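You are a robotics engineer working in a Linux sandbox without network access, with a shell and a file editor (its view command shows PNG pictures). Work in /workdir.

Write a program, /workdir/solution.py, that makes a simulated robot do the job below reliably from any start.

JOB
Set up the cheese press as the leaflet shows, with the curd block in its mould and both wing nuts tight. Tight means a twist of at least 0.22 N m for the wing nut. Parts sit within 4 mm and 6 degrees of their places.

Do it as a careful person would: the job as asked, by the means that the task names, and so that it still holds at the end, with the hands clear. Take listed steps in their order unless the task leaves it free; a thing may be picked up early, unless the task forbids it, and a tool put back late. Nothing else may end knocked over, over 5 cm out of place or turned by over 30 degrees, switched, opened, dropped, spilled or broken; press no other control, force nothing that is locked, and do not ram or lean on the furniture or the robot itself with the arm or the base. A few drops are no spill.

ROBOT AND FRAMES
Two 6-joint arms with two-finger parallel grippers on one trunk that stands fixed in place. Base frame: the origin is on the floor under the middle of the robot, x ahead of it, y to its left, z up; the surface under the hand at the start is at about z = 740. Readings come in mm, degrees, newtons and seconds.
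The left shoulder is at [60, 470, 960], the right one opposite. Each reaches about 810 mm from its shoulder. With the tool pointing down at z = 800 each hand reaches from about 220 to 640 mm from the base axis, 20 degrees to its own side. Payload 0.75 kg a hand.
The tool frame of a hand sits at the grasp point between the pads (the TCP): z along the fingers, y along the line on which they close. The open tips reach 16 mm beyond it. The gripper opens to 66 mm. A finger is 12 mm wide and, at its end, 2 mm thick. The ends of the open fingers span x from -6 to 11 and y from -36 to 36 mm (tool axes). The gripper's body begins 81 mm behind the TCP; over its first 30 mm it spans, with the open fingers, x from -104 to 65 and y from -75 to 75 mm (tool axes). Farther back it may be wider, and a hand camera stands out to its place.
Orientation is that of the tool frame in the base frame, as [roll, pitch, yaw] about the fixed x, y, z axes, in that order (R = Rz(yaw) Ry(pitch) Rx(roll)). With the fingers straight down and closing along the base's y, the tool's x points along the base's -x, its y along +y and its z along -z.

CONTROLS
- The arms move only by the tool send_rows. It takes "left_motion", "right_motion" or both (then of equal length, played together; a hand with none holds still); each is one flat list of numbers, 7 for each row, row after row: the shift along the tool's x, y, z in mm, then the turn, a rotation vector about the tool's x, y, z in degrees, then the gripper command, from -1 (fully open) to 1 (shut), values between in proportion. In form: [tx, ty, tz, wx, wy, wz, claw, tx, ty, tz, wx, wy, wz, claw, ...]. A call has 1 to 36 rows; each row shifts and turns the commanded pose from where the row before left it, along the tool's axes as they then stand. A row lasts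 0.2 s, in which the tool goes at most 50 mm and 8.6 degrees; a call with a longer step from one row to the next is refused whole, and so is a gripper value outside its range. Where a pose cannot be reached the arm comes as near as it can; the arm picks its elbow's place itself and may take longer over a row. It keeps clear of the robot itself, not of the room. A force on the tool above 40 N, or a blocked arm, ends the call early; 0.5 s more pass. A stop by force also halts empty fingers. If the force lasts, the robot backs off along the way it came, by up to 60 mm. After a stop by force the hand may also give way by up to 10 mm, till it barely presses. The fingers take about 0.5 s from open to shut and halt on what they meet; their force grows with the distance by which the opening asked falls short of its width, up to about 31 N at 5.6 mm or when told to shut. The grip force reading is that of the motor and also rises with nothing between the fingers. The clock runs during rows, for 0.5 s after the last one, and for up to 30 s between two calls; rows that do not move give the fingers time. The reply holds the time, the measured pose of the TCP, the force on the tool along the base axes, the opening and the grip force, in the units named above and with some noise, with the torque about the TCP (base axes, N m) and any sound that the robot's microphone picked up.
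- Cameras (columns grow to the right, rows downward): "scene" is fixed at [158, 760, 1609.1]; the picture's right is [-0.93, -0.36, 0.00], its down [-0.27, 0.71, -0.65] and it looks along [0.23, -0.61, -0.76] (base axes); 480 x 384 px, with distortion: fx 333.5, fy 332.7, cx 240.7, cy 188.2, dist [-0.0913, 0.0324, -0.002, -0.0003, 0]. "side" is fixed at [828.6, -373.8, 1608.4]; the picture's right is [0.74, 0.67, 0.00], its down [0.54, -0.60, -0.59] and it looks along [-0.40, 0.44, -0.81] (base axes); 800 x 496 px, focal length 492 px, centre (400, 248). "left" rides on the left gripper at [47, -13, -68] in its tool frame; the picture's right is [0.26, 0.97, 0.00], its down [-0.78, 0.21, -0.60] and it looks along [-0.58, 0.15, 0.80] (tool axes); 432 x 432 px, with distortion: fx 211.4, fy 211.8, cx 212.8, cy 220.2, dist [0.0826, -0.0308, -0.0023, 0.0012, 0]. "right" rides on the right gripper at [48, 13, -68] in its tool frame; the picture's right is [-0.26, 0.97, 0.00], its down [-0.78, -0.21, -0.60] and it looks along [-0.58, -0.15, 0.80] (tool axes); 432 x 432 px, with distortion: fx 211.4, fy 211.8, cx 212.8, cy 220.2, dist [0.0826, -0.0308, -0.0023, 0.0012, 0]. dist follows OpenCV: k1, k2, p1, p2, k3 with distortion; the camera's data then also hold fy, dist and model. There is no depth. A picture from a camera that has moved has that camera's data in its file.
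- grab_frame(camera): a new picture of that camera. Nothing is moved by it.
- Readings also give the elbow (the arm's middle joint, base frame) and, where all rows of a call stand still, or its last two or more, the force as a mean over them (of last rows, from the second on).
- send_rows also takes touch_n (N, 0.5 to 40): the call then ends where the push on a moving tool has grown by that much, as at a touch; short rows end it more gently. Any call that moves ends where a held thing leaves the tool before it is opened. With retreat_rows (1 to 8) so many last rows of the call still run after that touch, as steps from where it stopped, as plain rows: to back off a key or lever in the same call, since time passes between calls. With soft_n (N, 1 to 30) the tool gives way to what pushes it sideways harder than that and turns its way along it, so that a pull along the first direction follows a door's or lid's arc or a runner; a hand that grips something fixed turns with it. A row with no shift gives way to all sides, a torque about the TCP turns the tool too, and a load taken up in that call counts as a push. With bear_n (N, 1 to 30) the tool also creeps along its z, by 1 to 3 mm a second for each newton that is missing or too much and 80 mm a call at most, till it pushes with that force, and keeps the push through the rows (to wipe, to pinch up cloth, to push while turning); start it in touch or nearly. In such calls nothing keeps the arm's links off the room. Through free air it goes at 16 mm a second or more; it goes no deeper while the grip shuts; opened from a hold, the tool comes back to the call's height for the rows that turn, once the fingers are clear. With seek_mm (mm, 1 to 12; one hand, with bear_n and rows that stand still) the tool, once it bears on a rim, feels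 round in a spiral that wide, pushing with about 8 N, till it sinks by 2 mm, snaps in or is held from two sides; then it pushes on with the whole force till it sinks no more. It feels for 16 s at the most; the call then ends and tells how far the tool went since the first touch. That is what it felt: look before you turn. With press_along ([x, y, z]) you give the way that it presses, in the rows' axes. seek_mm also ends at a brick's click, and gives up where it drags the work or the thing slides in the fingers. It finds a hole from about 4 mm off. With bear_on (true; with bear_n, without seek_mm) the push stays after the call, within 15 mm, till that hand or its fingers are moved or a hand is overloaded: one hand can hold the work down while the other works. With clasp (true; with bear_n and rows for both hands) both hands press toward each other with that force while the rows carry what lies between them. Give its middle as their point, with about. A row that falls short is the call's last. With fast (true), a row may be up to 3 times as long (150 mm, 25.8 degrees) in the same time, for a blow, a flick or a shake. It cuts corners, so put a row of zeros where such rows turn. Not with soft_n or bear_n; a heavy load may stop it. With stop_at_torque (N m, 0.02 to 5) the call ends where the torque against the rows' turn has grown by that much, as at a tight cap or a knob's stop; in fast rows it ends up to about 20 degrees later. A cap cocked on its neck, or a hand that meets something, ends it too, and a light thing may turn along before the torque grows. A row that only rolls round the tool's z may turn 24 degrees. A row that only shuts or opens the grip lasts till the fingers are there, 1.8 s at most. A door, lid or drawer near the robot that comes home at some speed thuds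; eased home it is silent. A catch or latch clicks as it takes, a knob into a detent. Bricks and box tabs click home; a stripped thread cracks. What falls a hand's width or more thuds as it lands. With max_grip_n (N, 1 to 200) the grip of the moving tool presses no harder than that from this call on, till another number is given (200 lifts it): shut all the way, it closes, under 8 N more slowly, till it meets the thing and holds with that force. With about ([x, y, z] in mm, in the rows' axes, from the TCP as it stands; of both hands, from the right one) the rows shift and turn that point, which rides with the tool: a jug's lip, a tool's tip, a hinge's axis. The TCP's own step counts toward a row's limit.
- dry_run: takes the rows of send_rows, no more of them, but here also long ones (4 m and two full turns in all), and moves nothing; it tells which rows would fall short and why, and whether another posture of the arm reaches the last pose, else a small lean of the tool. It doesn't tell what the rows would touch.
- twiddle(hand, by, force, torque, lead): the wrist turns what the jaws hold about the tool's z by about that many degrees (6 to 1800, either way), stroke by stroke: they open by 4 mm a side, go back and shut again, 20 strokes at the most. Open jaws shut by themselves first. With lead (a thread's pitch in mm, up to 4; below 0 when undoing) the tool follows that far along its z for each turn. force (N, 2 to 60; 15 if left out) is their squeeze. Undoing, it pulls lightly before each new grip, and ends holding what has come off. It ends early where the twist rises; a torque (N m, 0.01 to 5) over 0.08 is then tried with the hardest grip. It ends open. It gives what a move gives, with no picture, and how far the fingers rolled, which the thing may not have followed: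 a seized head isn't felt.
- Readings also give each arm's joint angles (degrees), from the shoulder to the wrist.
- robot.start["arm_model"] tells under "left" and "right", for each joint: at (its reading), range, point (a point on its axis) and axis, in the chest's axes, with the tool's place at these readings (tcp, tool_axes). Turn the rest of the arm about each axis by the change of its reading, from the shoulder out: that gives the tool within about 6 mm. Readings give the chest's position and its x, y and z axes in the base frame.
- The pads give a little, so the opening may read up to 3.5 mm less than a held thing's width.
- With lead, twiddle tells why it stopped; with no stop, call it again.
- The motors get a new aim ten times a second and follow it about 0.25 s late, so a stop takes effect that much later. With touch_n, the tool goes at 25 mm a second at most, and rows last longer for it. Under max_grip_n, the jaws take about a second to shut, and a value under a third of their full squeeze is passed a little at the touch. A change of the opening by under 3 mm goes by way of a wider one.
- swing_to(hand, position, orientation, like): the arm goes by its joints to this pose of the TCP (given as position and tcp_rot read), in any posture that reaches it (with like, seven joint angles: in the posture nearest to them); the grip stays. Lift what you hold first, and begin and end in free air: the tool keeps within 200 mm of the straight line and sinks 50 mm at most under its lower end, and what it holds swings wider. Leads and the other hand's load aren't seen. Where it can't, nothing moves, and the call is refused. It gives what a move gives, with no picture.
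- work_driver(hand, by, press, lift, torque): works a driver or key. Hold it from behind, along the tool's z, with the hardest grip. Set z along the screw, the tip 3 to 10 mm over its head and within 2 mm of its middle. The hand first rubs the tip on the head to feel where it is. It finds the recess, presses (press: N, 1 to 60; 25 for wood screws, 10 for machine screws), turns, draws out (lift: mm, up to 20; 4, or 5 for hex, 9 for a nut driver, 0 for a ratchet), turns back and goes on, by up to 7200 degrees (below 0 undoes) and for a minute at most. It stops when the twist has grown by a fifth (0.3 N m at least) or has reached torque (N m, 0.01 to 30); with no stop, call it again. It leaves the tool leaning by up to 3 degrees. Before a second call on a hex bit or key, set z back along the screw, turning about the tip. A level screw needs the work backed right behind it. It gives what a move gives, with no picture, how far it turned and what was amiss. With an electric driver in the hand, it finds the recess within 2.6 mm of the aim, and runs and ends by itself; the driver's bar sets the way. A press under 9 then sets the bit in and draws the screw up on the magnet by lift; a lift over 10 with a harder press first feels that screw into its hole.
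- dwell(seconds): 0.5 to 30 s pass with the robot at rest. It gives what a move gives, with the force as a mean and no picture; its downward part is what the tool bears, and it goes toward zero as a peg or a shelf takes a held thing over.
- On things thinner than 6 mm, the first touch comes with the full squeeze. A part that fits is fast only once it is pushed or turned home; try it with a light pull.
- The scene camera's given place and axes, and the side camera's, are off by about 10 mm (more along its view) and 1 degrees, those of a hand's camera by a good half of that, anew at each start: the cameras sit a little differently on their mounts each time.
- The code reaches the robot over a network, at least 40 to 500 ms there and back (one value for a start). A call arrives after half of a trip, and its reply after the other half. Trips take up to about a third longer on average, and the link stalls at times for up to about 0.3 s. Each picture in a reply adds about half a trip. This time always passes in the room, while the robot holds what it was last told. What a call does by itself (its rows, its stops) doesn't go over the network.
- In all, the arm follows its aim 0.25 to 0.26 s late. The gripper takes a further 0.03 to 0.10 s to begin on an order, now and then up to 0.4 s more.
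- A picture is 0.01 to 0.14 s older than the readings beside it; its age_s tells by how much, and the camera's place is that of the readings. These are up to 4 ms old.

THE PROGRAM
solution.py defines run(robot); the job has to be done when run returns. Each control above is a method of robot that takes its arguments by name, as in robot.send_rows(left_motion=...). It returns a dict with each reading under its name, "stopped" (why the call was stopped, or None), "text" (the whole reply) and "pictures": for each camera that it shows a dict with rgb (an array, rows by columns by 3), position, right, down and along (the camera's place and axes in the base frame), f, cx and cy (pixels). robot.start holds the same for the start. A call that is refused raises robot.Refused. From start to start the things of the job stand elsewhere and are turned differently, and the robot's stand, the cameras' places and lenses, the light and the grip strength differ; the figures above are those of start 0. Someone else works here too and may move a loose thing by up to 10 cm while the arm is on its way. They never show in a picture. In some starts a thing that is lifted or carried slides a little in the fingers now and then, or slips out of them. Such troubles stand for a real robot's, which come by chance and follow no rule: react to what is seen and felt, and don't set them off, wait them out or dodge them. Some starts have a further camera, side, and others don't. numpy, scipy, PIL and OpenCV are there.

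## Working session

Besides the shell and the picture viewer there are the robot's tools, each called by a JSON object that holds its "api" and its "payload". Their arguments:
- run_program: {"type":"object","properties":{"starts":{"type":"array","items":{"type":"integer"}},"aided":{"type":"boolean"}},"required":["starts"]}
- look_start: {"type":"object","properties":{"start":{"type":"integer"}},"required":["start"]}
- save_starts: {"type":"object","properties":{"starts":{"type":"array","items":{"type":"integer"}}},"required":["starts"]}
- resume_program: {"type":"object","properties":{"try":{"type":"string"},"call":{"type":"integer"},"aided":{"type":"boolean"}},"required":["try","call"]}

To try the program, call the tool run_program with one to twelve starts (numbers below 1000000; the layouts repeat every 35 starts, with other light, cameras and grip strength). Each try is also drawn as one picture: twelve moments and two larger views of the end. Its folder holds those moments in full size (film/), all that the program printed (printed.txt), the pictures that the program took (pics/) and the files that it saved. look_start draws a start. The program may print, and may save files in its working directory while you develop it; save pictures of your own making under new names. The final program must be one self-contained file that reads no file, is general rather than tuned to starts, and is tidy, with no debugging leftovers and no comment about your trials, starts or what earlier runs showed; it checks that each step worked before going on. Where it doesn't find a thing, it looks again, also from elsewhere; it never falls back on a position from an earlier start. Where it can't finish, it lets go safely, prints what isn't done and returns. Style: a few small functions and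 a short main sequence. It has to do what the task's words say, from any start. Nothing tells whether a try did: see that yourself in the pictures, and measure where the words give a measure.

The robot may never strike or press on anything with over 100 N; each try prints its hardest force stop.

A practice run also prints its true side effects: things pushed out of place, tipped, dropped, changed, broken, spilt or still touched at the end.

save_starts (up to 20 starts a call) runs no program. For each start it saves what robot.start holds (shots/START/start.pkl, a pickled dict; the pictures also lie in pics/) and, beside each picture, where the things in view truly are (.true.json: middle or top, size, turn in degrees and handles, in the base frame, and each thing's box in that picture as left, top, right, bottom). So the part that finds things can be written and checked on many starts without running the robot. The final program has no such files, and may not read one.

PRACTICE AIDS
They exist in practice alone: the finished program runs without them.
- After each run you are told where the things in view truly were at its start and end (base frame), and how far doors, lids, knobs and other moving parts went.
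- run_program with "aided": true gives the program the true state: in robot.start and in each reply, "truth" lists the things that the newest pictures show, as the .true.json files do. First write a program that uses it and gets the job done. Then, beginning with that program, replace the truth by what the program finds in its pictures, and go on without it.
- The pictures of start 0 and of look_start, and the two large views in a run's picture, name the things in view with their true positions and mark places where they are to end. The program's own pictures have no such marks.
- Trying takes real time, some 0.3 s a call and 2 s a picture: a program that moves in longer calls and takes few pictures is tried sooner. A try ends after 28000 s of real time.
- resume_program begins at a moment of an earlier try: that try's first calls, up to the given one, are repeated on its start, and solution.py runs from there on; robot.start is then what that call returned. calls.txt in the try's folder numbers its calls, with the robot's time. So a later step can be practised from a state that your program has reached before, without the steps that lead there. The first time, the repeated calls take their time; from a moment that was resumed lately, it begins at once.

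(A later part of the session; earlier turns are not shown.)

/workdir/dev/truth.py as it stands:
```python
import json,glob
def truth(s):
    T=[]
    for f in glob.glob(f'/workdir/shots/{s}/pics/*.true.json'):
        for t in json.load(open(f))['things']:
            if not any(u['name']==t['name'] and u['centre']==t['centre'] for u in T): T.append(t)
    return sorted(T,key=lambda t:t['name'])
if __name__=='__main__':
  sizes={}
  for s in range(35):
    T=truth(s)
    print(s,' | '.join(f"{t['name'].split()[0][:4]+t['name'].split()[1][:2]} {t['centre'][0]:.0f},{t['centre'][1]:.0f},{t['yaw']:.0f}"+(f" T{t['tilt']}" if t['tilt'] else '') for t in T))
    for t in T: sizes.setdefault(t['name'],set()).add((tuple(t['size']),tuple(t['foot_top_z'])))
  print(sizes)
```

```bash
cd /workdir; sed -i "s/t\['name'\].split()\[1\]\[:2\]/t['name'].split()[-1][:2]/" dev/truth.py; python3 dev/truth.py
```

```text
0 cheemo 450,363,28 | crosba 376,-235,-2 | curdbl 459,534,130 | draigr 525,228,-131 | presba 501,44,8 | presbl 301,-108,-159 | spacsl 551,-316,72 | spacsl 250,99,-51 | wingnu 332,134,-102 | wingnu 548,-208,49
1 cheemo 338,112,94 | crosba 537,-326,80 | curdbl 474,330,-45 T10 | curdbo 525,400,-85 | draigr 602,253,87 | leafle 766,69,-87 | presba 516,17,63 | presbl 348,-283,33 | spacsl 390,-416,94 | spacsl 670,-278,-102 | wingnu 283,-3,107 | wingnu 315,-151,104
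2 cheemo 440,251,-78 | crosba 340,-181,23 | curdbl 333,207,-42 | curdbo 470,370,-90 | draigr 553,245,-71 | presba 480,20,-90 | presbl 354,-337,-14 | spacsl 634,-334,-97 | spacsl 330,-70,72 | wingnu 609,53,-171 | wingnu 515,-265,-113
3 cheemo 472,255,68 | crosba 542,-196,172 | curdbl 571,462,162 T17 | curdbo 512,383,-83 | draigr 303,96,120 | presba 537,21,97 | presbl 412,-317,-6 | spacsl 285,-221,-63 | spacsl 593,-279,-113 | wingnu 384,-26,124 | wingnu 283,-139,137
4 cheemo 423,225,166 | crosba 602,-1,-86 | curdbl 494,482,1 T22 | draigr 305,23,-117 | presba 480,-18,-90 | presbl 476,-233,49 | spacsl 284,-150,-58 | spacsl 606,-325,-2 | wingnu 489,-363,24 | wingnu 328,-307,166
5 cheemo 393,336,-63 | crosba 406,-370,8 | curdbl 588,407,105 | curdbo 552,429,-58 | draigr 524,239,78 | presba 321,78,-11 | presbl 377,-127,-92 | spacsl 510,41,100 | spacsl 458,-227,140 | wingnu 522,87,-177 | wingnu 460,-119,152
6 cheemo 409,237,111 | crosba 684,-293,-12 | curdbl 591,313,36 | curdbo 470,420,-90 | draigr 473,87,-141 | presba 400,-73,2 | presbl 333,95,-47 | spacsl 409,-324,98 | spacsl 278,-221,-66 | wingnu 579,-185,-148 | wingnu 456,-255,115
7 cheemo 395,318,28 | crosba 705,-195,91 | curdbl 536,288,30 T9 | curdbo 470,470,-90 | draigr 534,346,164 | leafle 720,193,-86 | presba 496,85,-94 | presbl 530,-289,14 | spacsl 408,-87,23 | spacsl 462,-164,89 | wingnu 346,199,-3 | wingnu 395,-190,66
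8 cheemo 389,223,-177 | crosba 653,-451,74 | curdbl 434,375,-174 | curdbo 457,338,-73 | draigr 636,206,10 | presba 401,-17,-50 | presbl 526,-240,-12 | spacsl 630,-281,105 | spacsl 416,-260,116 | wingnu 597,-20,59 | wingnu 267,-309,76
9 cheemo 417,257,10 | crosba 414,-475,131 | curdbl 545,205,-139 | draigr 547,215,-112 | presba 428,-19,-44 | presbl 449,-232,-87 | spacsl 607,-57,118 | spacsl 388,-206,-129 | wingnu 561,-252,10 | wingnu 316,-233,12
10 cheemo 423,265,14 | crosba 611,55,56 | curdbl 477,406,62 | curdbo 426,428,-84 | draigr 605,319,-166 | presba 397,43,70 | presbl 332,-240,-119 | spacsl 510,-225,157 | spacsl 659,-129,92 | wingnu 561,-308,179 | wingnu 455,-211,40
11 cheemo 386,116,179 | crosba 532,-322,-91 | curdbl 344,339,120 T12 | curdbo 364,276,-104 | draigr 533,165,-60 | presba 460,-61,-155 | presbl 351,-347,81 | spacsl 331,-492,-103 | spacsl 467,-431,-116 | wingnu 448,-368,33 | wingnu 593,-357,37
12 cheemo 339,142,19 | crosba 674,-306,-47 | curdbl 502,334,75 T15 | draigr 510,151,-70 | presba 338,-15,-174 | presbl 603,-59,89 | spacsl 372,-189,-82 | spacsl 402,-254,-150 | wingnu 426,-381,128 | wingnu 509,-221,56
13 cheemo 377,225,167 | crosba 589,-257,91 | curdbl 605,453,17 | draigr 541,289,-92 | presba 498,38,-94 | presbl 344,-20,-141 | spacsl 516,-163,148 | spacsl 447,-237,-140 | wingnu 677,-204,119 | wingnu 630,50,-101
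14 cheemo 249,113,-81 | crosba 594,-241,-95 | curdbl 382,493,56 | draigr 562,267,-51 | presba 488,51,-166 | presbl 430,-159,-42 | spacsl 527,-354,-101 | spacsl 331,-282,80 | wingnu 312,-213,130 | wingnu 468,-264,-66
15 cheemo 246,191,-34 | crosba 578,-199,5 | curdbl 552,492,99 T19 | draigr 521,254,100 | presba 489,44,-92 | presbl 231,-116,-122 | spacsl 440,-399,180 | spacsl 330,-304,36 | wingnu 293,-5,139 | wingnu 499,-398,20
16 cheemo 641,81,102 | crosba 639,-170,95 | curdbl 316,344,-45 T9 | draigr 407,326,-173 | presba 436,149,177 | presbl 510,-310,-172 | spacsl 507,-127,-107 | spacsl 398,-330,134 | wingnu 424,-65,-140 | wingnu 428,11,11
17 cheemo 331,238,34 | crosba 621,-57,-89 | curdbl 662,276,171 T7 | curdbo 470,370,-90 | draigr 590,237,-88 | presba 412,44,-14 | presbl 508,-158,-26 | spacsl 348,-198,26 | spacsl 652,-319,-46 | wingnu 405,-141,103 | wingnu 457,-324,-24
18 cheemo 446,168,-143 | crosba 674,-432,-47 | curdbl 641,159,164 T18 | draigr 651,237,84 | presba 407,-52,-121 | presbl 642,-100,-71 | spacsl 410,-337,49 | spacsl 300,-298,-94 | wingnu 367,-245,47 | wingnu 478,-295,175
19 cheemo 336,286,-66 | crosba 720,-172,-43 | curdbl 650,365,-154 | curdbo 570,470,-90 | draigr 611,346,-168 | presba 580,120,-90 | presbl 401,90,-124 | spacsl 422,-127,-150 | spacsl 454,-232,-54 | wingnu 576,-202,-73 | wingnu 700,211,-103
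20 cheemo 317,120,-46 | crosba 501,-152,-165 | curdbl 519,403,10 | curdbo 560,387,-102 | draigr 589,241,168 | presba 521,40,-86 | presbl 640,-294,121 | spacsl 402,-320,96 | spacsl 361,-326,170 | wingnu 260,-134,56 | wingnu 369,6,8
21 cheemo 443,327,169 | crosba 622,-217,-116 | curdbl 378,464,-64 | curdbo 413,433,-87 | draigr 587,306,119 | leafle 771,138,-96 | presba 385,131,0 | presbl 287,-25,106 | spacsl 422,-114,-158 | spacsl 465,-212,-88 | wingnu 555,92,-71 | wingnu 517,-177,-87
22 cheemo 312,266,-82 | crosba 626,-122,-169 | curdbl 490,543,-43 T9 | curdbo 594,553,-74 | draigr 612,366,-99 | presba 548,136,-63 | presbl 330,-35,27 | spacsl 482,-205,-115 | spacsl 430,-220,172 | wingnu 346,150,-41 | wingnu 440,-278,126
23 cheemo 442,261,-25 | crosba 649,-171,-93 | curdbl 666,450,154 T12 | draigr 606,128,90 | presba 377,25,-4 | presbl 382,-142,-44 | spacsl 575,-122,-18 | spacsl 539,-63,86 | wingnu 496,-259,30 | wingnu 440,-319,139
24 cheemo 258,199,107 | crosba 700,-174,-170 | curdbl 477,319,-72 | curdbo 470,470,-90 | draigr 588,311,-1 | leafle 769,158,-93 | presba 469,110,4 | presbl 354,-107,10 | spacsl 450,-42,-36 | spacsl 400,-30,2 | wingnu 472,-96,141 | wingnu 370,-254,-15
25 cheemo 305,134,-20 | crosba 578,-495,137 | curdbl 592,203,17 | curdbo 495,302,-101 | draigr 482,165,-100 | presba 480,-80,-90 | presbl 327,-131,178 | spacsl 611,-107,-123 | spacsl 270,-350,-76 | wingnu 389,-352,174 | wingnu 350,-409,58
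26 cheemo 481,293,92 | crosba 656,-272,114 | curdbl 514,522,-69 T8 | curdbo 468,445,-106 | draigr 607,298,101 | presba 519,45,-78 | presbl 379,-344,-154 | spacsl 434,-199,-135 | spacsl 494,-174,164 | wingnu 335,92,-19 | wingnu 687,108,110
27 cheemo 522,324,-83 | crosba 659,-162,-75 | curdbl 631,323,-114 | curdbo 520,470,-90 | draigr 321,294,110 | presba 451,102,22 | presbl 282,-133,69 | spacsl 627,82,112 | spacsl 503,-180,28 | wingnu 376,-88,-11 | wingnu 568,-104,63
28 cheemo 307,201,-174 | crosba 371,-353,156 | curdbl 502,290,-81 | curdbo 520,420,-90 | draigr 604,279,-97 | presba 563,55,-89 | presbl 689,-160,-154 | spacsl 462,-124,35 | spacsl 516,-165,-175 | wingnu 414,-7,-168 | wingnu 374,-82,177
29 cheemo 364,216,122 | crosba 648,-312,-91 | curdbl 605,194,92 | curdbo 520,370,-90 | draigr 586,198,-87 | presba 529,-9,96 | presbl 345,-45,143 | spacsl 467,-328,-159 | spacsl 544,-286,-69 | wingnu 506,-236,-17 | wingnu 686,-107,112
30 cheemo 440,301,22 | crosba 613,-193,-79 | curdbl 361,507,-48 T7 | curdbo 413,430,-71 | draigr 595,346,76 | presba 438,96,-101 | presbl 461,-185,58 | spacsl 264,-255,-26 | spacsl 336,-88,-93 | wingnu 580,148,-115 | wingnu 544,-186,-78
31 cheemo 295,238,-118 | crosba 696,-267,-61 | curdbl 526,236,-59 | curdbo 470,370,-90 | draigr 529,250,-101 | presba 405,62,178 | presbl 515,-185,-154 | spacsl 386,-165,66 | spacsl 488,-451,162 | wingnu 402,-260,-147 | wingnu 321,-115,-86
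32 cheemo 438,176,-32 | crosba 744,-323,167 | curdbl 502,339,92 T15 | draigr 577,202,7 | presba 388,-29,145 | presbl 299,-360,-39 | spacsl 528,-312,-105 | spacsl 595,-294,-144 | wingnu 546,-392,-170 | wingnu 485,-205,-75
33 cheemo 413,269,-66 | crosba 422,-134,-2 | curdbl 662,367,93 T20 | draigr 632,158,-89 | presba 426,59,167 | presbl 343,-433,1 | spacsl 596,-287,83 | spacsl 239,-182,-154 | wingnu 499,-243,-77 | wingnu 434,-240,-44
34 cheemo 296,151,-49 | crosba 458,-217,161 | curdbl 367,382,65 T9 | draigr 573,196,171 | leafle 735,-88,-80 | presba 506,-21,-89 | presbl 415,-504,-118 | spacsl 292,-22,-104 | spacsl 343,-28,106 | wingnu 412,-386,74 | wingnu 276,-374,0
{'cheese mould': {((104.0, 58.0, 50.0), (740.0, 790.0))}, 'cross bar': {((220.0, 36.0, 18.0), (740.0, 758.0))}, 'curd block': {((92.0, 46.0, 40.0), (740.0, 792.0)), ((92.0, 46.0, 40.0), (740.0, 794.0)), ((92.0, 46.0, 40.0), (740.0, 796.0)), ((92.0, 46.0, 40.0), (740.0, 780.0)), ((92.0, 46.0, 40.0), (740.0, 791.0)), ((92.0, 46.0, 40.0), (740.0, 793.0)), ((92.0, 46.0, 40.0), (740.0, 800.0)), ((92.0, 46.0, 40.0), (752.0, 792.0)), ((92.0, 46.0, 40.0), (740.0, 797.0))}, 'drain grid': {((104.0, 58.0, 12.0), (740.0, 752.0))}, 'press base': {((250.0, 150.0, 175.0), (740.0, 915.0))}, 'press block': {((94.0, 48.0, 40.0), (740.0, 780.0))}, 'spacer sleeve': {((22.0, 22.0, 20.0), (740.0, 760.0))}, 'wing nut': {((46.0, 18.0, 24.0), (740.0, 764.0))}, 'curd board': {((90.0, 140.0, 12.0), (740.0, 752.0))}, 'leaflet': {((420.0, 193.0, 265.0), (740.0, 1005.0))}}
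```

View /workdir/view/scene1.png

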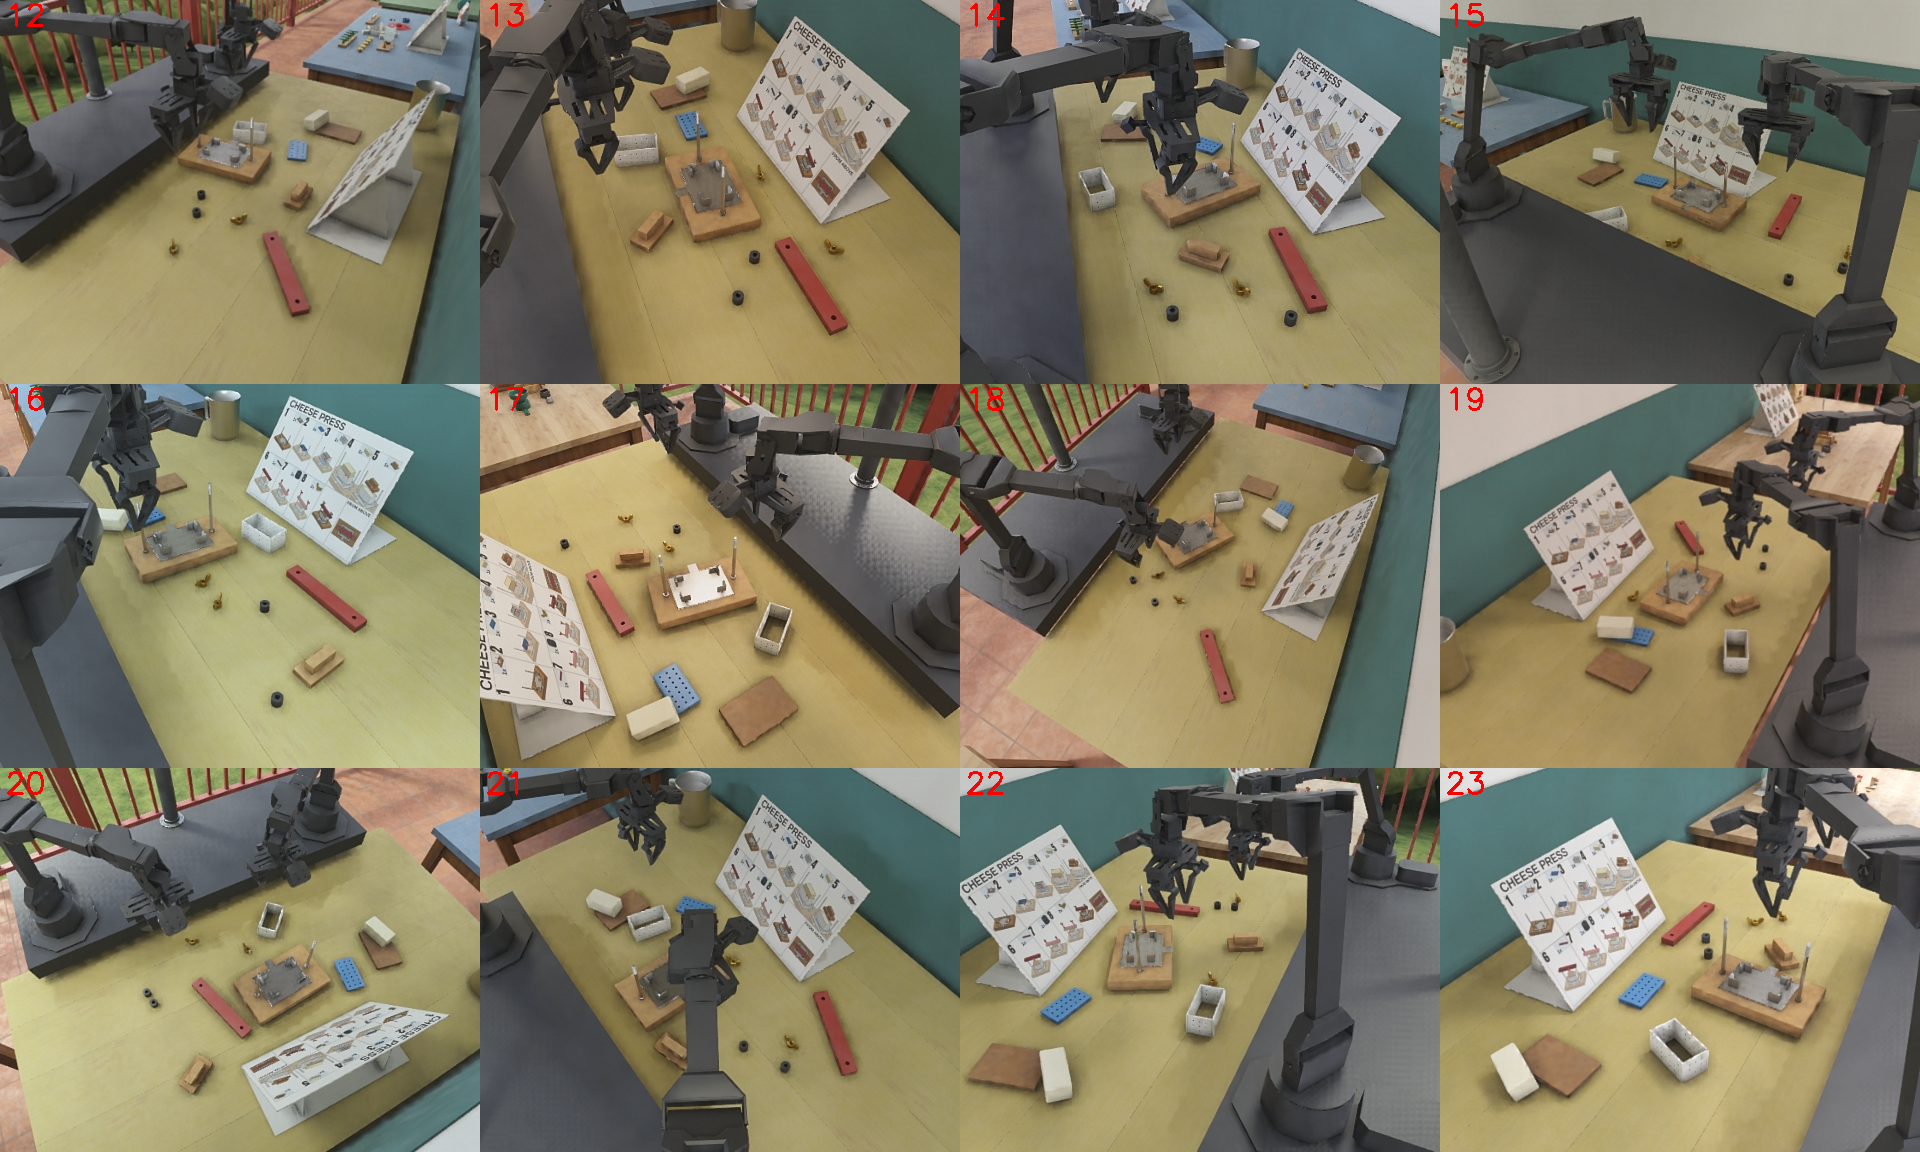

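View /workdir/view/scene2.png

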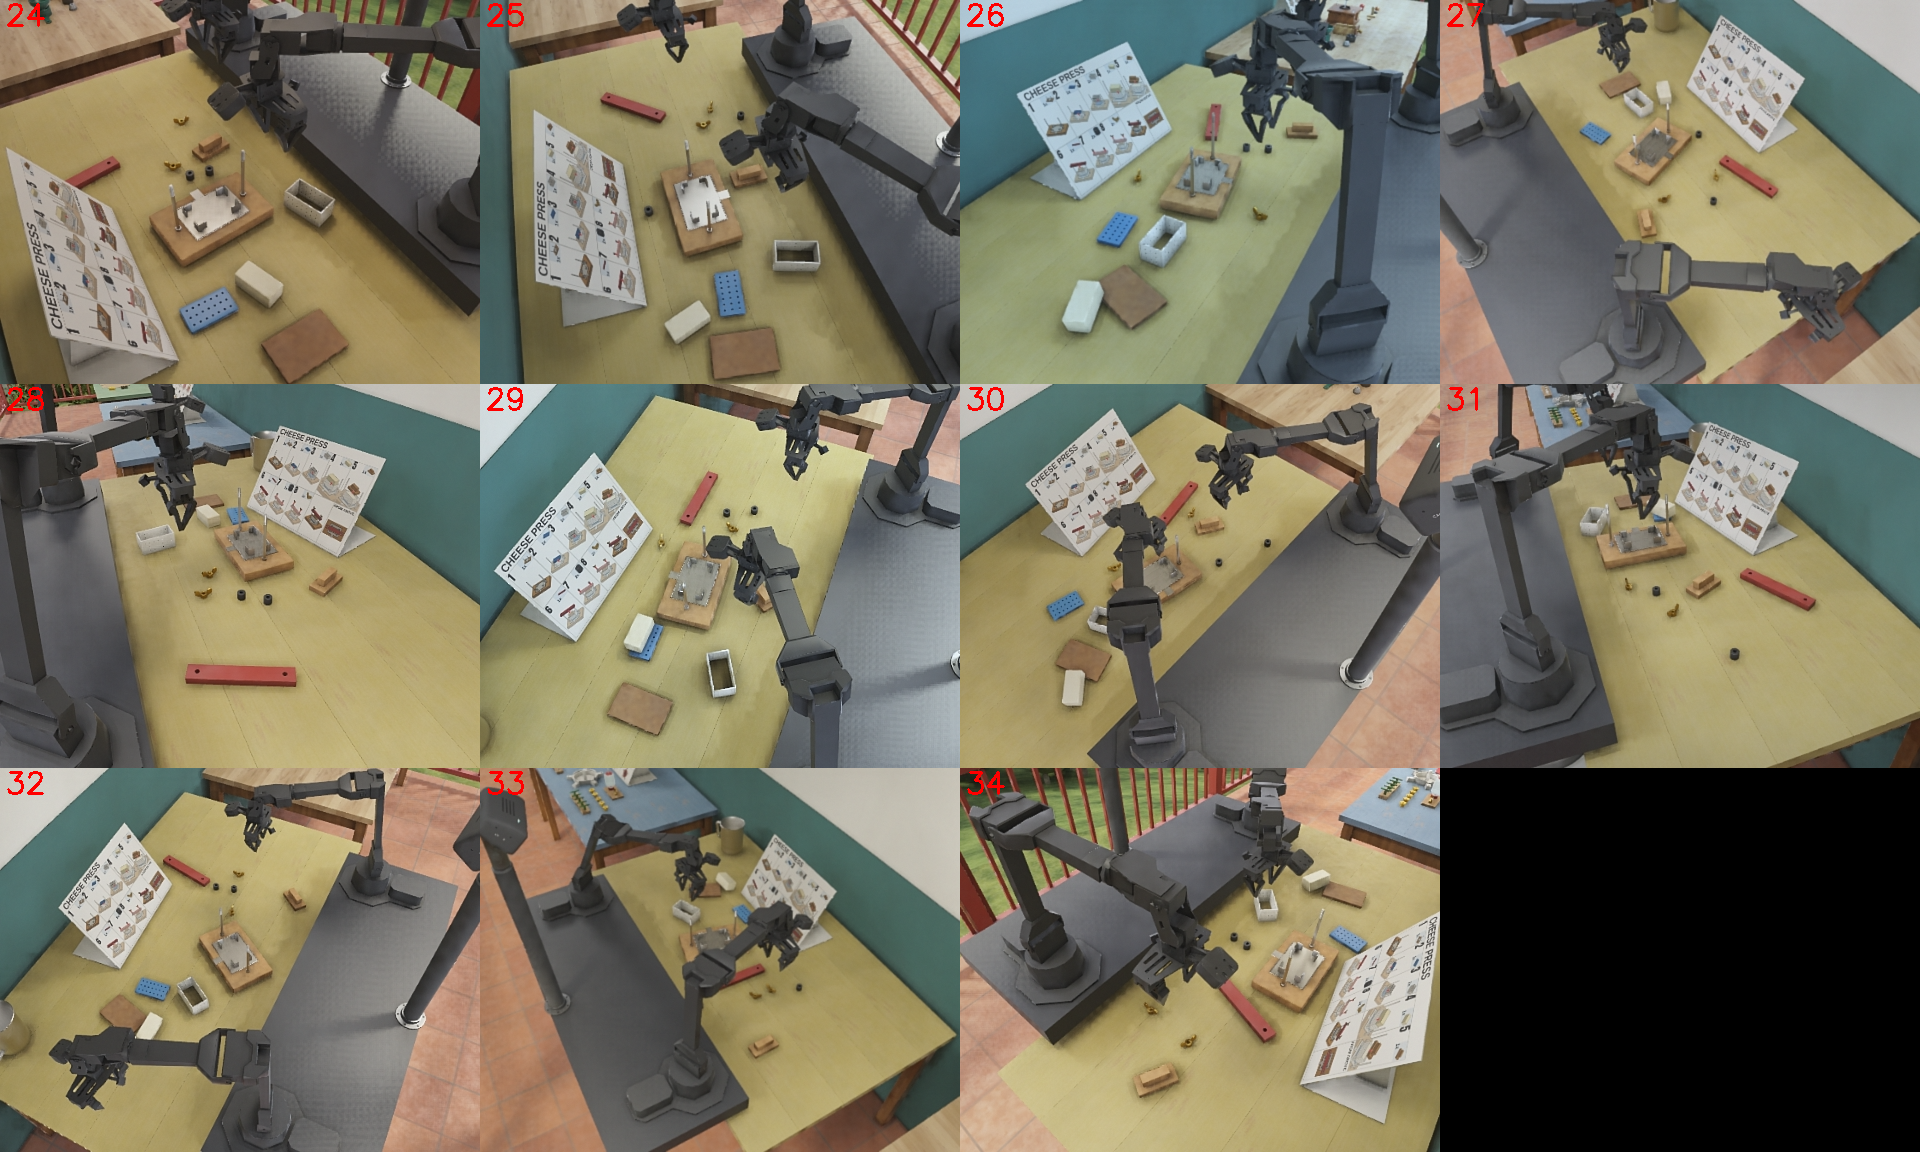

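```bash
cd /workdir; cat > solution.py <<'E'
import numpy as np, pickle
from scipy.spatial.transform import Rotation as Rot
def pose(r,h):
    return np.array(r[h+'_position'],float), Rot.from_euler('xyz',r[h+'_tcp_rot'],degrees=True).as_matrix()
def rows_to(p0,R0,p1,R1,claw,step=40,turn=8):
    w=Rot.from_matrix(R0.T@R1).as_rotvec()
    n=int(max(1,np.ceil(np.linalg.norm(p1-p0)/step),np.ceil(np.degrees(np.linalg.norm(w))/turn)))
    rows=[];R=R0
    for i in range(n):
        rows+=list(R.T@(p1-p0)/n)+list(np.degrees(w)/n)+[claw]
        R=R@Rot.from_rotvec(w/n).as_matrix()
    return [float(x) for x in rows]
def down(yaw,pitch=0):
    return Rot.from_euler('z',yaw,degrees=True).as_matrix()@Rot.from_euler('y',-pitch,degrees=True).as_matrix()@np.diag([-1.,1,-1])
def run(robot):
    r=robot.start; log=[]
    def go(h,p,R,claw=-1):
        nonlocal r
        p0,R0=pose(r,h)
        r=robot.send_rows(**{h+'_motion':rows_to(p0,R0,np.array(p,float),R,claw)})
        print('GOAL',p);print(r['text'],list(r['pictures']), list(r))
        log.append(r)
    go('right',[340,-300,1000],down(0))
    for p,R in [([520,150,1000],down(-15,10)),([600,200,1030],down(-15,10)),([600,80,1030],down(-15,10)),([600,80,960],down(-15,10)),([580,200,950],down(-15,10)),([501,44,960],down(8))]:
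        go('left',p,R)
        g=robot.grab_frame(camera='left'); print(list(g),g['text']); log.append(g)
    for i in range(3):
        r=robot.send_rows(left_motion=[0,0,0,0,0,0,-1]*2);print(r['text'])
    for c in (0,0.5,1):
        r=robot.send_rows(left_motion=[0,0,0,0,0,0,c]*4);print(r['text']);log.append(r)
    pickle.dump(log,open('log.pkl','wb'))
E
```

```text
(no output)
```

{"api": "run_program", "payload": {"starts": [0], "aided": true}}

```text
start 0: the program ran to its end; ended at 21 s after 19 calls; force stops 0; side effects: none; picture: runs/003_start0/film.png
truly, at the start (base frame, mm): press base middle [501.0, 44.0, 827.0], turned 8.0 degrees; drain grid middle [525.0, 228.0, 746.0], turned -131.0 degrees; cheese mould middle [450.0, 363.0, 765.0], turned 28.0 degrees; curd block middle [459.0, 534.0, 772.0], turned 130.0 degrees; press block middle [301.0, -108.0, 760.0], turned -159.0 degrees; cross bar middle [376.0, -235.0, 749.0], turned -2.0 degrees; spacer sleeve middle [551.0, -316.0, 750.0], turned 72.0 degrees; spacer sleeve middle [250.0, 99.0, 750.0], turned -51.0 degrees; wing nut middle [332.0, 134.0, 752.0], turned -102.0 degrees; wing nut middle [548.0, -208.0, 752.0], turned 49.0 degrees
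truly, at the end (base frame, mm): press base middle [501.0, 44.0, 827.0], turned 8.0 degrees; drain grid middle [525.0, 228.0, 746.0], turned -131.0 degrees; cheese mould middle [450.0, 363.0, 765.0], turned 28.0 degrees; curd block middle [459.0, 534.0, 772.0], turned 130.0 degrees; press block middle [301.0, -108.0, 760.0], turned -159.0 degrees; cross bar middle [376.0, -235.0, 749.0], turned -2.0 degrees; spacer sleeve middle [551.0, -316.0, 750.0], turned 72.0 degrees; spacer sleeve middle [250.0, 99.0, 750.0], turned -51.0 degrees; wing nut middle [332.0, 134.0, 752.0], turned -102.0 degrees; wing nut middle [548.0, -208.0, 752.0], turned 49.0 degrees; leaflet middle [785.0, 177.0, 873.0], turned -98.0 degrees; curd board middle [533.0, 516.0, 746.0], turned -76.0 degrees
0.0, 0.0, 1.0]]
t: 18.0
left_position: [539.9, 124.0, 962.8]
left_tcp_rot: [-179.1, 6.5, 175.5]
left_wrist_force: [-0.9, -0.3, 0.7]
left_mean force: [-1.11, 0.64, 0.33]
left_wrist_torque: [0.03, -0.03, -0.03]
left_grip_width: 33.1
left_grasp_force: 0.1
left_joint angles: [36.7, 56.7, 0.0, 16.6, -2.7, 100.7, 31.4]
left_elbow: [287.2, 300.6, 1074.7]
right_position: [335.6, -299.2, 997.6]
right_tcp_rot: [179.9, -0.2, -180.0]
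right_wrist_force: [1.1, 1.0, 0.8]
right_mean force: [1.67, 1.17, -0.18]
right_wrist_torque: [-0.03, 0.05, 0.03]
right_grip_width: 65.9
right_grasp_force: 0.0
right_joint angles: [31.7, -5.2, 0.0, 108.0, 0.2, 77.3, 31.6]
right_elbow: [88.8, -452.8, 1265.0]
left joints allow a turn about the tool's z of: [200.0, -140.0]
chest position: [0.0, 0.0, 960.1]
chest axes: [[1.0, 0.0, 0.0], [0.0, 1.0, 0.0], [0.0, 0.0, 1.0]]
t: 19.6
left_position: [540.0, 124.2, 962.6]
left_tcp_rot: [-179.1, 6.5, 175.5]
left_wrist_force: [-0.7, 0.5, -0.1]
left_mean force: [-0.38, 0.16, 0.7]
left_wrist_torque: [0.05, -0.01, 0.01]
left_grip_width: 17.1
left_grasp_force: 0.1
left_joint angles: [36.7, 56.7, 0.0, 16.6, -2.7, 100.7, 31.4]
left_elbow: [287.2, 300.6, 1074.7]
right_position: [335.6, -299.3, 997.7]
right_tcp_rot: [179.9, -0.2, -180.0]
right_wrist_force: [1.6, 1.0, -0.4]
right_mean force: [1.7, 0.94, -0.05]
right_wrist_torque: [-0.07, 0.02, -0.01]
right_grip_width: 65.9
right_grasp_force: 0.0
right_joint angles: [31.7, -5.2, 0.0, 108.1, 0.2, 77.3, 31.6]
right_elbow: [88.8, -452.8, 1265.0]
left joints allow a turn about the tool's z of: [200.0, -140.0]
chest position: [0.0, 0.0, 960.1]
chest axes: [[1.0, 0.0, 0.0], [0.0, 1.0, 0.0], [0.0, 0.0, 1.0]]
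t: 21.2
left_position: [540.4, 123.9, 962.7]
left_tcp_rot: [-179.0, 6.5, 175.5]
left_wrist_force: [-3.0, 2.5, -0.4]
left_mean force: [-2.52, 1.59, 0.0]
left_wrist_torque: [-0.04, -0.1, 0.0]
left_grip_width: 0.1
left_grasp_force: 23.7
left_joint angles: [36.6, 57.4, 0.0, 15.3, -2.7, 101.3, 31.4]
left_elbow: [287.5, 300.0, 1070.8]
right_position: [335.5, -299.3, 997.7]
right_tcp_rot: [179.9, -0.2, -180.0]
right_wrist_force: [1.1, 0.7, -0.9]
right_mean force: [1.32, 1.28, -0.1]
right_wrist_torque: [-0.05, -0.03, 0.03]
right_grip_width: 65.9
right_grasp_force: 0.1
right_joint angles: [31.7, -5.2, 0.0, 108.1, 0.2, 77.3, 31.6]
right_elbow: [88.8, -452.8, 1265.0]
left joints allow a turn about the tool's z of: [200.0, -140.0]
chest position: [0.0, 0.0, 960.1]
chest axes: [[1.0, 0.0, 0.0], [0.0, 1.0, 0.0], [0.0, 0.0, 1.0]]
```

```bash
cd /workdir; ls -R runs/003_start0 | head -80; cat runs/003_start0/calls.txt; grep -v -e '^right' -e '^chest' runs/003_start0/printed.txt | head -150
```

```text
runs/003_start0:
calls.txt
film
film.png
log.pkl
pics
printed.txt
solution.py

runs/003_start0/film:
00_0s.png
01_0s.png
02_6s.png
03_6s.png
04_6s.png
05_12s.png
06_12s.png
07_18s.png
08_18s.png
09_18s.png
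10_21s.png
11_21s.png

runs/003_start0/pics:
000_left.json
000_left.png
000_right.json
000_right.png
000_scene.json
000_scene.png
000_side.json
000_side.png
003_left.json
003_left.png
006_left.json
006_left.png
008_left.json
008_left.png
010_left.json
010_left.png
012_left.json
012_left.png
015_left.json
015_left.png
1 1.9 s send_rows
2 3.9 s send_rows
3 4.2 s grab_frame
4 5.6 s send_rows
5 5.9 s grab_frame
6 7.1 s send_rows
7 7.4 s grab_frame
8 8.5 s send_rows
9 8.8 s grab_frame
10 10.2 s send_rows
11 10.5 s grab_frame
12 12.1 s send_rows
13 12.4 s grab_frame
14 13.7 s send_rows
15 15.0 s send_rows
16 16.2 s send_rows
17 18.0 s send_rows
18 19.6 s send_rows
19 21.2 s send_rows
GOAL [340, -300, 1000]
t: 1.9
left_position: [304.7, 179.7, 1090.7]
left_tcp_rot: [179.4, -0.6, 179.8]
left_wrist_force: [-0.1, -1.1, 0.3]
left_wrist_torque: [0.01, 0.08, -0.01]
left_grip_width: 65.8
left_grasp_force: 0.0
left_joint angles: [49.9, 4.9, 0.0, 78.1, 0.1, 97.8, 49.7]
left_elbow: [116.4, 405.9, 1253.8]
GOAL [520, 150, 1000]
t: 3.9
left_position: [514.0, 151.3, 1002.1]
left_tcp_rot: [-179.7, 9.4, 165.1]
left_wrist_force: [-4.3, 3.9, -1.1]
left_wrist_torque: [0.06, 0.14, 0.03]
left_grip_width: 65.8
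left_grasp_force: 0.1
left_joint angles: [36.2, 36.3, 0.0, 47.5, -3.1, 87.3, 21.2]
left_elbow: [244.2, 337.1, 1168.6]
left joints allow a turn about the tool's z of: [190.0, -150.0]
['stopped', 'text', 'taken', 'truth', 'pictures'] taken
GOAL [600, 200, 1030]
t: 5.6
left_position: [565.9, 178.9, 1017.1]
left_tcp_rot: [-179.7, 10.0, 165.4]
left_wrist_force: [-1.7, -0.2, 0.4]
left_wrist_torque: [-0.01, -0.09, 0.04]
left_grip_width: 65.8
left_grasp_force: 0.1
left_joint angles: [30.8, 52.9, 0.0, 13.5, -2.5, 103.9, 15.3]
left_elbow: [294.0, 329.1, 1092.4]
left hand out of reach, approached as far as the arm can: row 2 (row 2: the arm is stretched; short by 12.0 mm and 0.0 degrees)
left joints allow a turn about the tool's z of: [190.0, -160.0]
['stopped', 'text', 'taken', 'truth', 'pictures'] taken
GOAL [600, 80, 1030]
t: 7.1
left_position: [565.6, 178.2, 1017.3]
left_tcp_rot: [-179.7, 10.0, 165.3]
left_wrist_force: [-1.4, 1.1, 0.7]
left_wrist_torque: [0.04, -0.1, 0.01]
left_grip_width: 65.8
left_grasp_force: 0.0
left_joint angles: [30.8, 53.0, 0.0, 13.3, -2.5, 104.0, 15.3]
left_elbow: [294.0, 329.1, 1092.4]
left hand out of reach, approached as far as the arm can: row 1 (row 1: the arm is stretched; short by 34.0 mm and 0.0 degrees)
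left joints allow a turn about the tool's z of: [190.0, -160.0]
['stopped', 'text', 'taken', 'truth', 'pictures'] taken
GOAL [600, 80, 960]
t: 8.5
left_position: [564.6, 174.8, 1014.7]
left_tcp_rot: [-179.8, 9.9, 165.2]
left_wrist_force: [-0.8, 0.7, 1.4]
left_wrist_torque: [0.04, 0.14, -0.01]
left_grip_width: 65.8
left_grasp_force: 0.1
left_joint angles: [31.2, 53.4, 0.0, 12.9, -2.6, 104.1, 15.5]
left_elbow: [293.3, 325.4, 1094.3]
left hand out of reach, approached as far as the arm can: row 1 (row 1: the arm is stretched; short by 38.0 mm and 0.0 degrees)
left joints allow a turn about the tool's z of: [190.0, -160.0]
['stopped', 'text', 'taken', 'truth', 'pictures'] taken
GOAL [580, 200, 950]
t: 10.2
left_position: [581.5, 199.9, 931.1]
left_tcp_rot: [179.7, 8.7, 165.1]
left_wrist_force: [7.5, -4.7, 1.3]
left_wrist_torque: [0.05, 0.04, 0.01]
left_grip_width: 65.8
left_grasp_force: 0.1
left_joint angles: [28.2, 46.4, 0.0, 42.7, -2.3, 82.6, 13.4]
left_elbow: [289.1, 348.5, 1119.9]
left joints allow a turn about the tool's z of: [180.0, -160.0]
['stopped', 'text', 'taken', 'truth', 'pictures'] taken
GOAL [501, 44, 960]
t: 12.1
left_position: [539.5, 123.0, 962.4]
left_tcp_rot: [-179.1, 6.6, 175.0]
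left_wrist_force: [-2.3, 2.9, -0.9]
left_wrist_torque: [-0.04, -0.08, -0.02]
left_grip_width: 65.8
left_grasp_force: 0.0
left_joint angles: [36.8, 56.5, 0.0, 17.2, -2.7, 100.3, 31.0]
left_elbow: [288.2, 298.9, 1077.1]
left hand out of reach, approached as far as the arm can: row 3 (row 3: the arm is stretched; short by 24.0 mm and 3.0 degrees)
left joints allow a turn about the tool's z of: [200.0, -140.0]
['stopped', 'text', 'taken', 'truth', 'pictures'] taken
t: 13.7
left_position: [539.9, 123.7, 962.1]
left_tcp_rot: [-179.1, 6.5, 175.4]
left_wrist_force: [-1.6, 1.1, 0.1]
left_mean force: [-1.61, 0.97, 0.42]
left_wrist_torque: [-0.02, -0.05, -0.01]
left_grip_width: 65.8
left_grasp_force: 0.1
left_joint angles: [36.7, 56.5, 0.0, 17.2, -2.7, 100.4, 31.4]
left_elbow: [288.2, 298.9, 1077.1]
left joints allow a turn about the tool's z of: [200.0, -140.0]
t: 15.0
left_position: [539.9, 123.8, 962.0]
left_tcp_rot: [-179.1, 6.5, 175.4]
left_wrist_force: [-0.9, 0.5, -0.1]
left_mean force: [-1.3, 1.43, 0.26]
left_wrist_torque: [-0.01, -0.03, 0.0]
left_grip_width: 65.8
left_grasp_force: 0.2
left_joint angles: [36.7, 56.5, 0.0, 17.2, -2.7, 100.4, 31.4]
left_elbow: [288.2, 298.9, 1077.1]
left joints allow a turn about the tool's z of: [200.0, -140.0]
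t: 16.2
left_position: [539.8, 123.8, 963.0]
left_tcp_rot: [-179.1, 6.5, 175.4]
left_wrist_force: [-1.6, 2.2, -0.5]
left_mean force: [-2.7, 1.98, 0.04]
left_wrist_torque: [-0.06, -0.13, -0.01]
left_grip_width: 65.8
left_grasp_force: 0.1
left_joint angles: [36.7, 56.7, 0.0, 16.6, -2.7, 100.7, 31.4]
left_elbow: [287.2, 300.6, 1074.7]
left joints allow a turn about the tool's z of: [200.0, -140.0]
t: 18.0
left_position: [539.9, 124.0, 962.8]
left_tcp_rot: [-179.1, 6.5, 175.5]
left_wrist_force: [-0.9, -0.3, 0.7]
left_mean force: [-1.11, 0.64, 0.33]
left_wrist_torque: [0.03, -0.03, -0.03]
left_grip_width: 33.1
left_grasp_force: 0.1
left_joint angles: [36.7, 56.7, 0.0, 16.6, -2.7, 100.7, 31.4]
left_elbow: [287.2, 300.6, 1074.7]
left joints allow a turn about the tool's z of: [200.0, -140.0]
t: 19.6
left_position: [540.0, 124.2, 962.6]
left_tcp_rot: [-179.1, 6.5, 175.5]
left_wrist_force: [-0.7, 0.5, -0.1]
left_mean force: [-0.38, 0.16, 0.7]
left_wrist_torque: [0.05, -0.01, 0.01]
left_grip_width: 17.1
left_grasp_force: 0.1
left_joint angles: [36.7, 56.7, 0.0, 16.6, -2.7, 100.7, 31.4]
left_elbow: [287.2, 300.6, 1074.7]
left joints allow a turn about the tool's z of: [200.0, -140.0]
t: 21.2
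left_position: [540.4, 123.9, 962.7]
left_tcp_rot: [-179.0, 6.5, 175.5]
left_wrist_force: [-3.0, 2.5, -0.4]
left_mean force: [-2.52, 1.59, 0.0]
left_wrist_torque: [-0.04, -0.1, 0.0]
left_grip_width: 0.1
left_grasp_force: 23.7
left_joint angles: [36.6, 57.4, 0.0, 15.3, -2.7, 101.3, 31.4]
```

View /workdir/runs/003_start0/film.png

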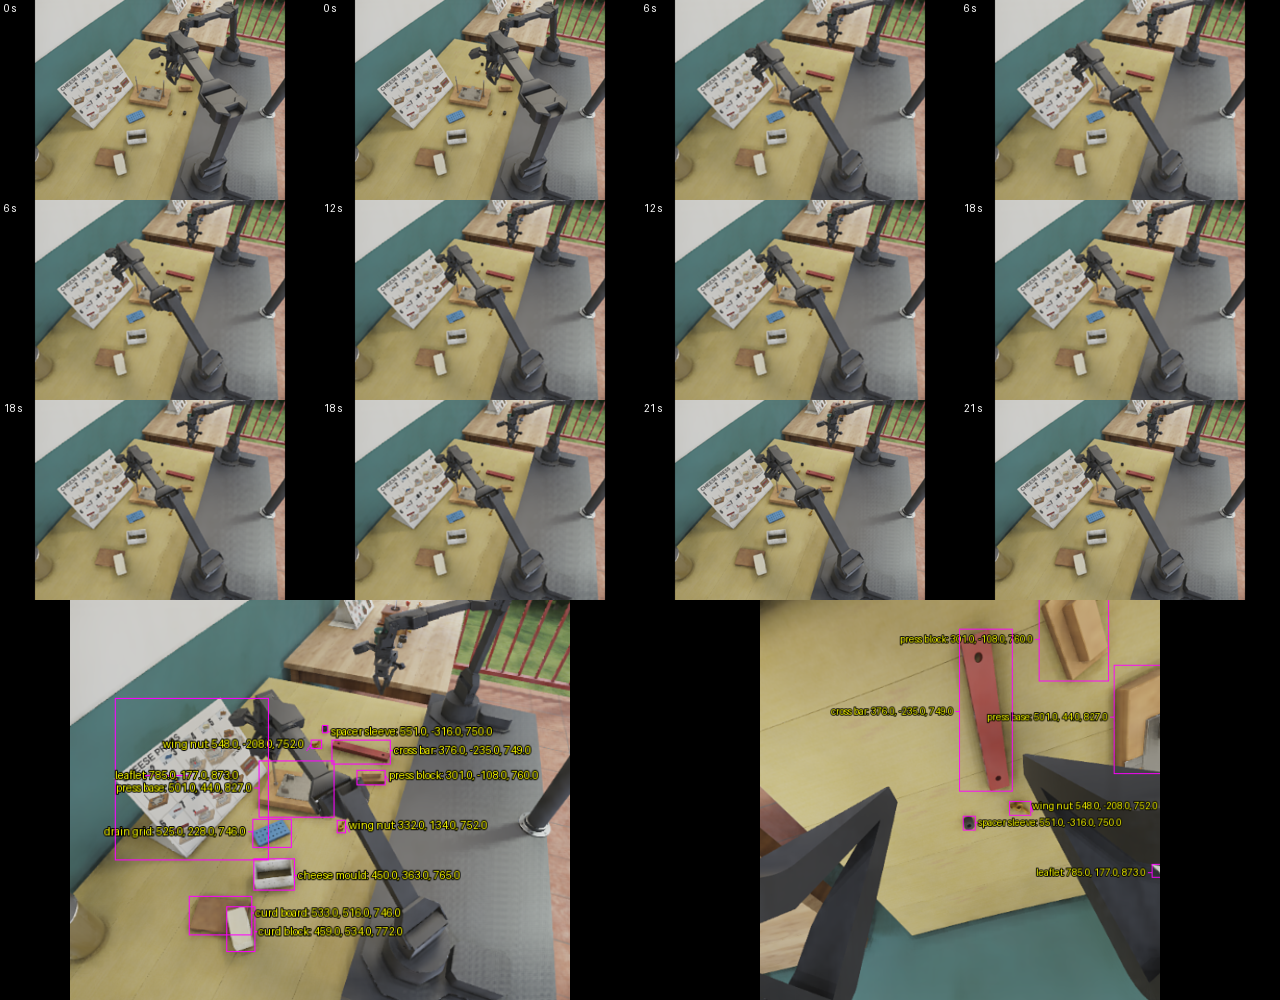

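```bash
cd /workdir; python3 -c "
import cv2,numpy as np
ims=[cv2.imread(f'runs/003_start0/pics/{n}_left.png') for n in ('003','006','012','015')]
ims=[cv2.resize(cv2.rotate(i,cv2.ROTATE_180),None,fx=2,fy=2,interpolation=cv2.INTER_CUBIC) for i in ims]
cv2.imwrite('view/a.png',np.vstack([np.hstack(ims[:2]),np.hstack(ims[2:])]))
im=cv2.imread('shots/13/pics/000_scene.png')[10:230,240:440]
cv2.imwrite('view/b.png',cv2.resize(im,None,fx=5,fy=5,interpolation=cv2.INTER_CUBIC))
"
```

```text
(no output)
```

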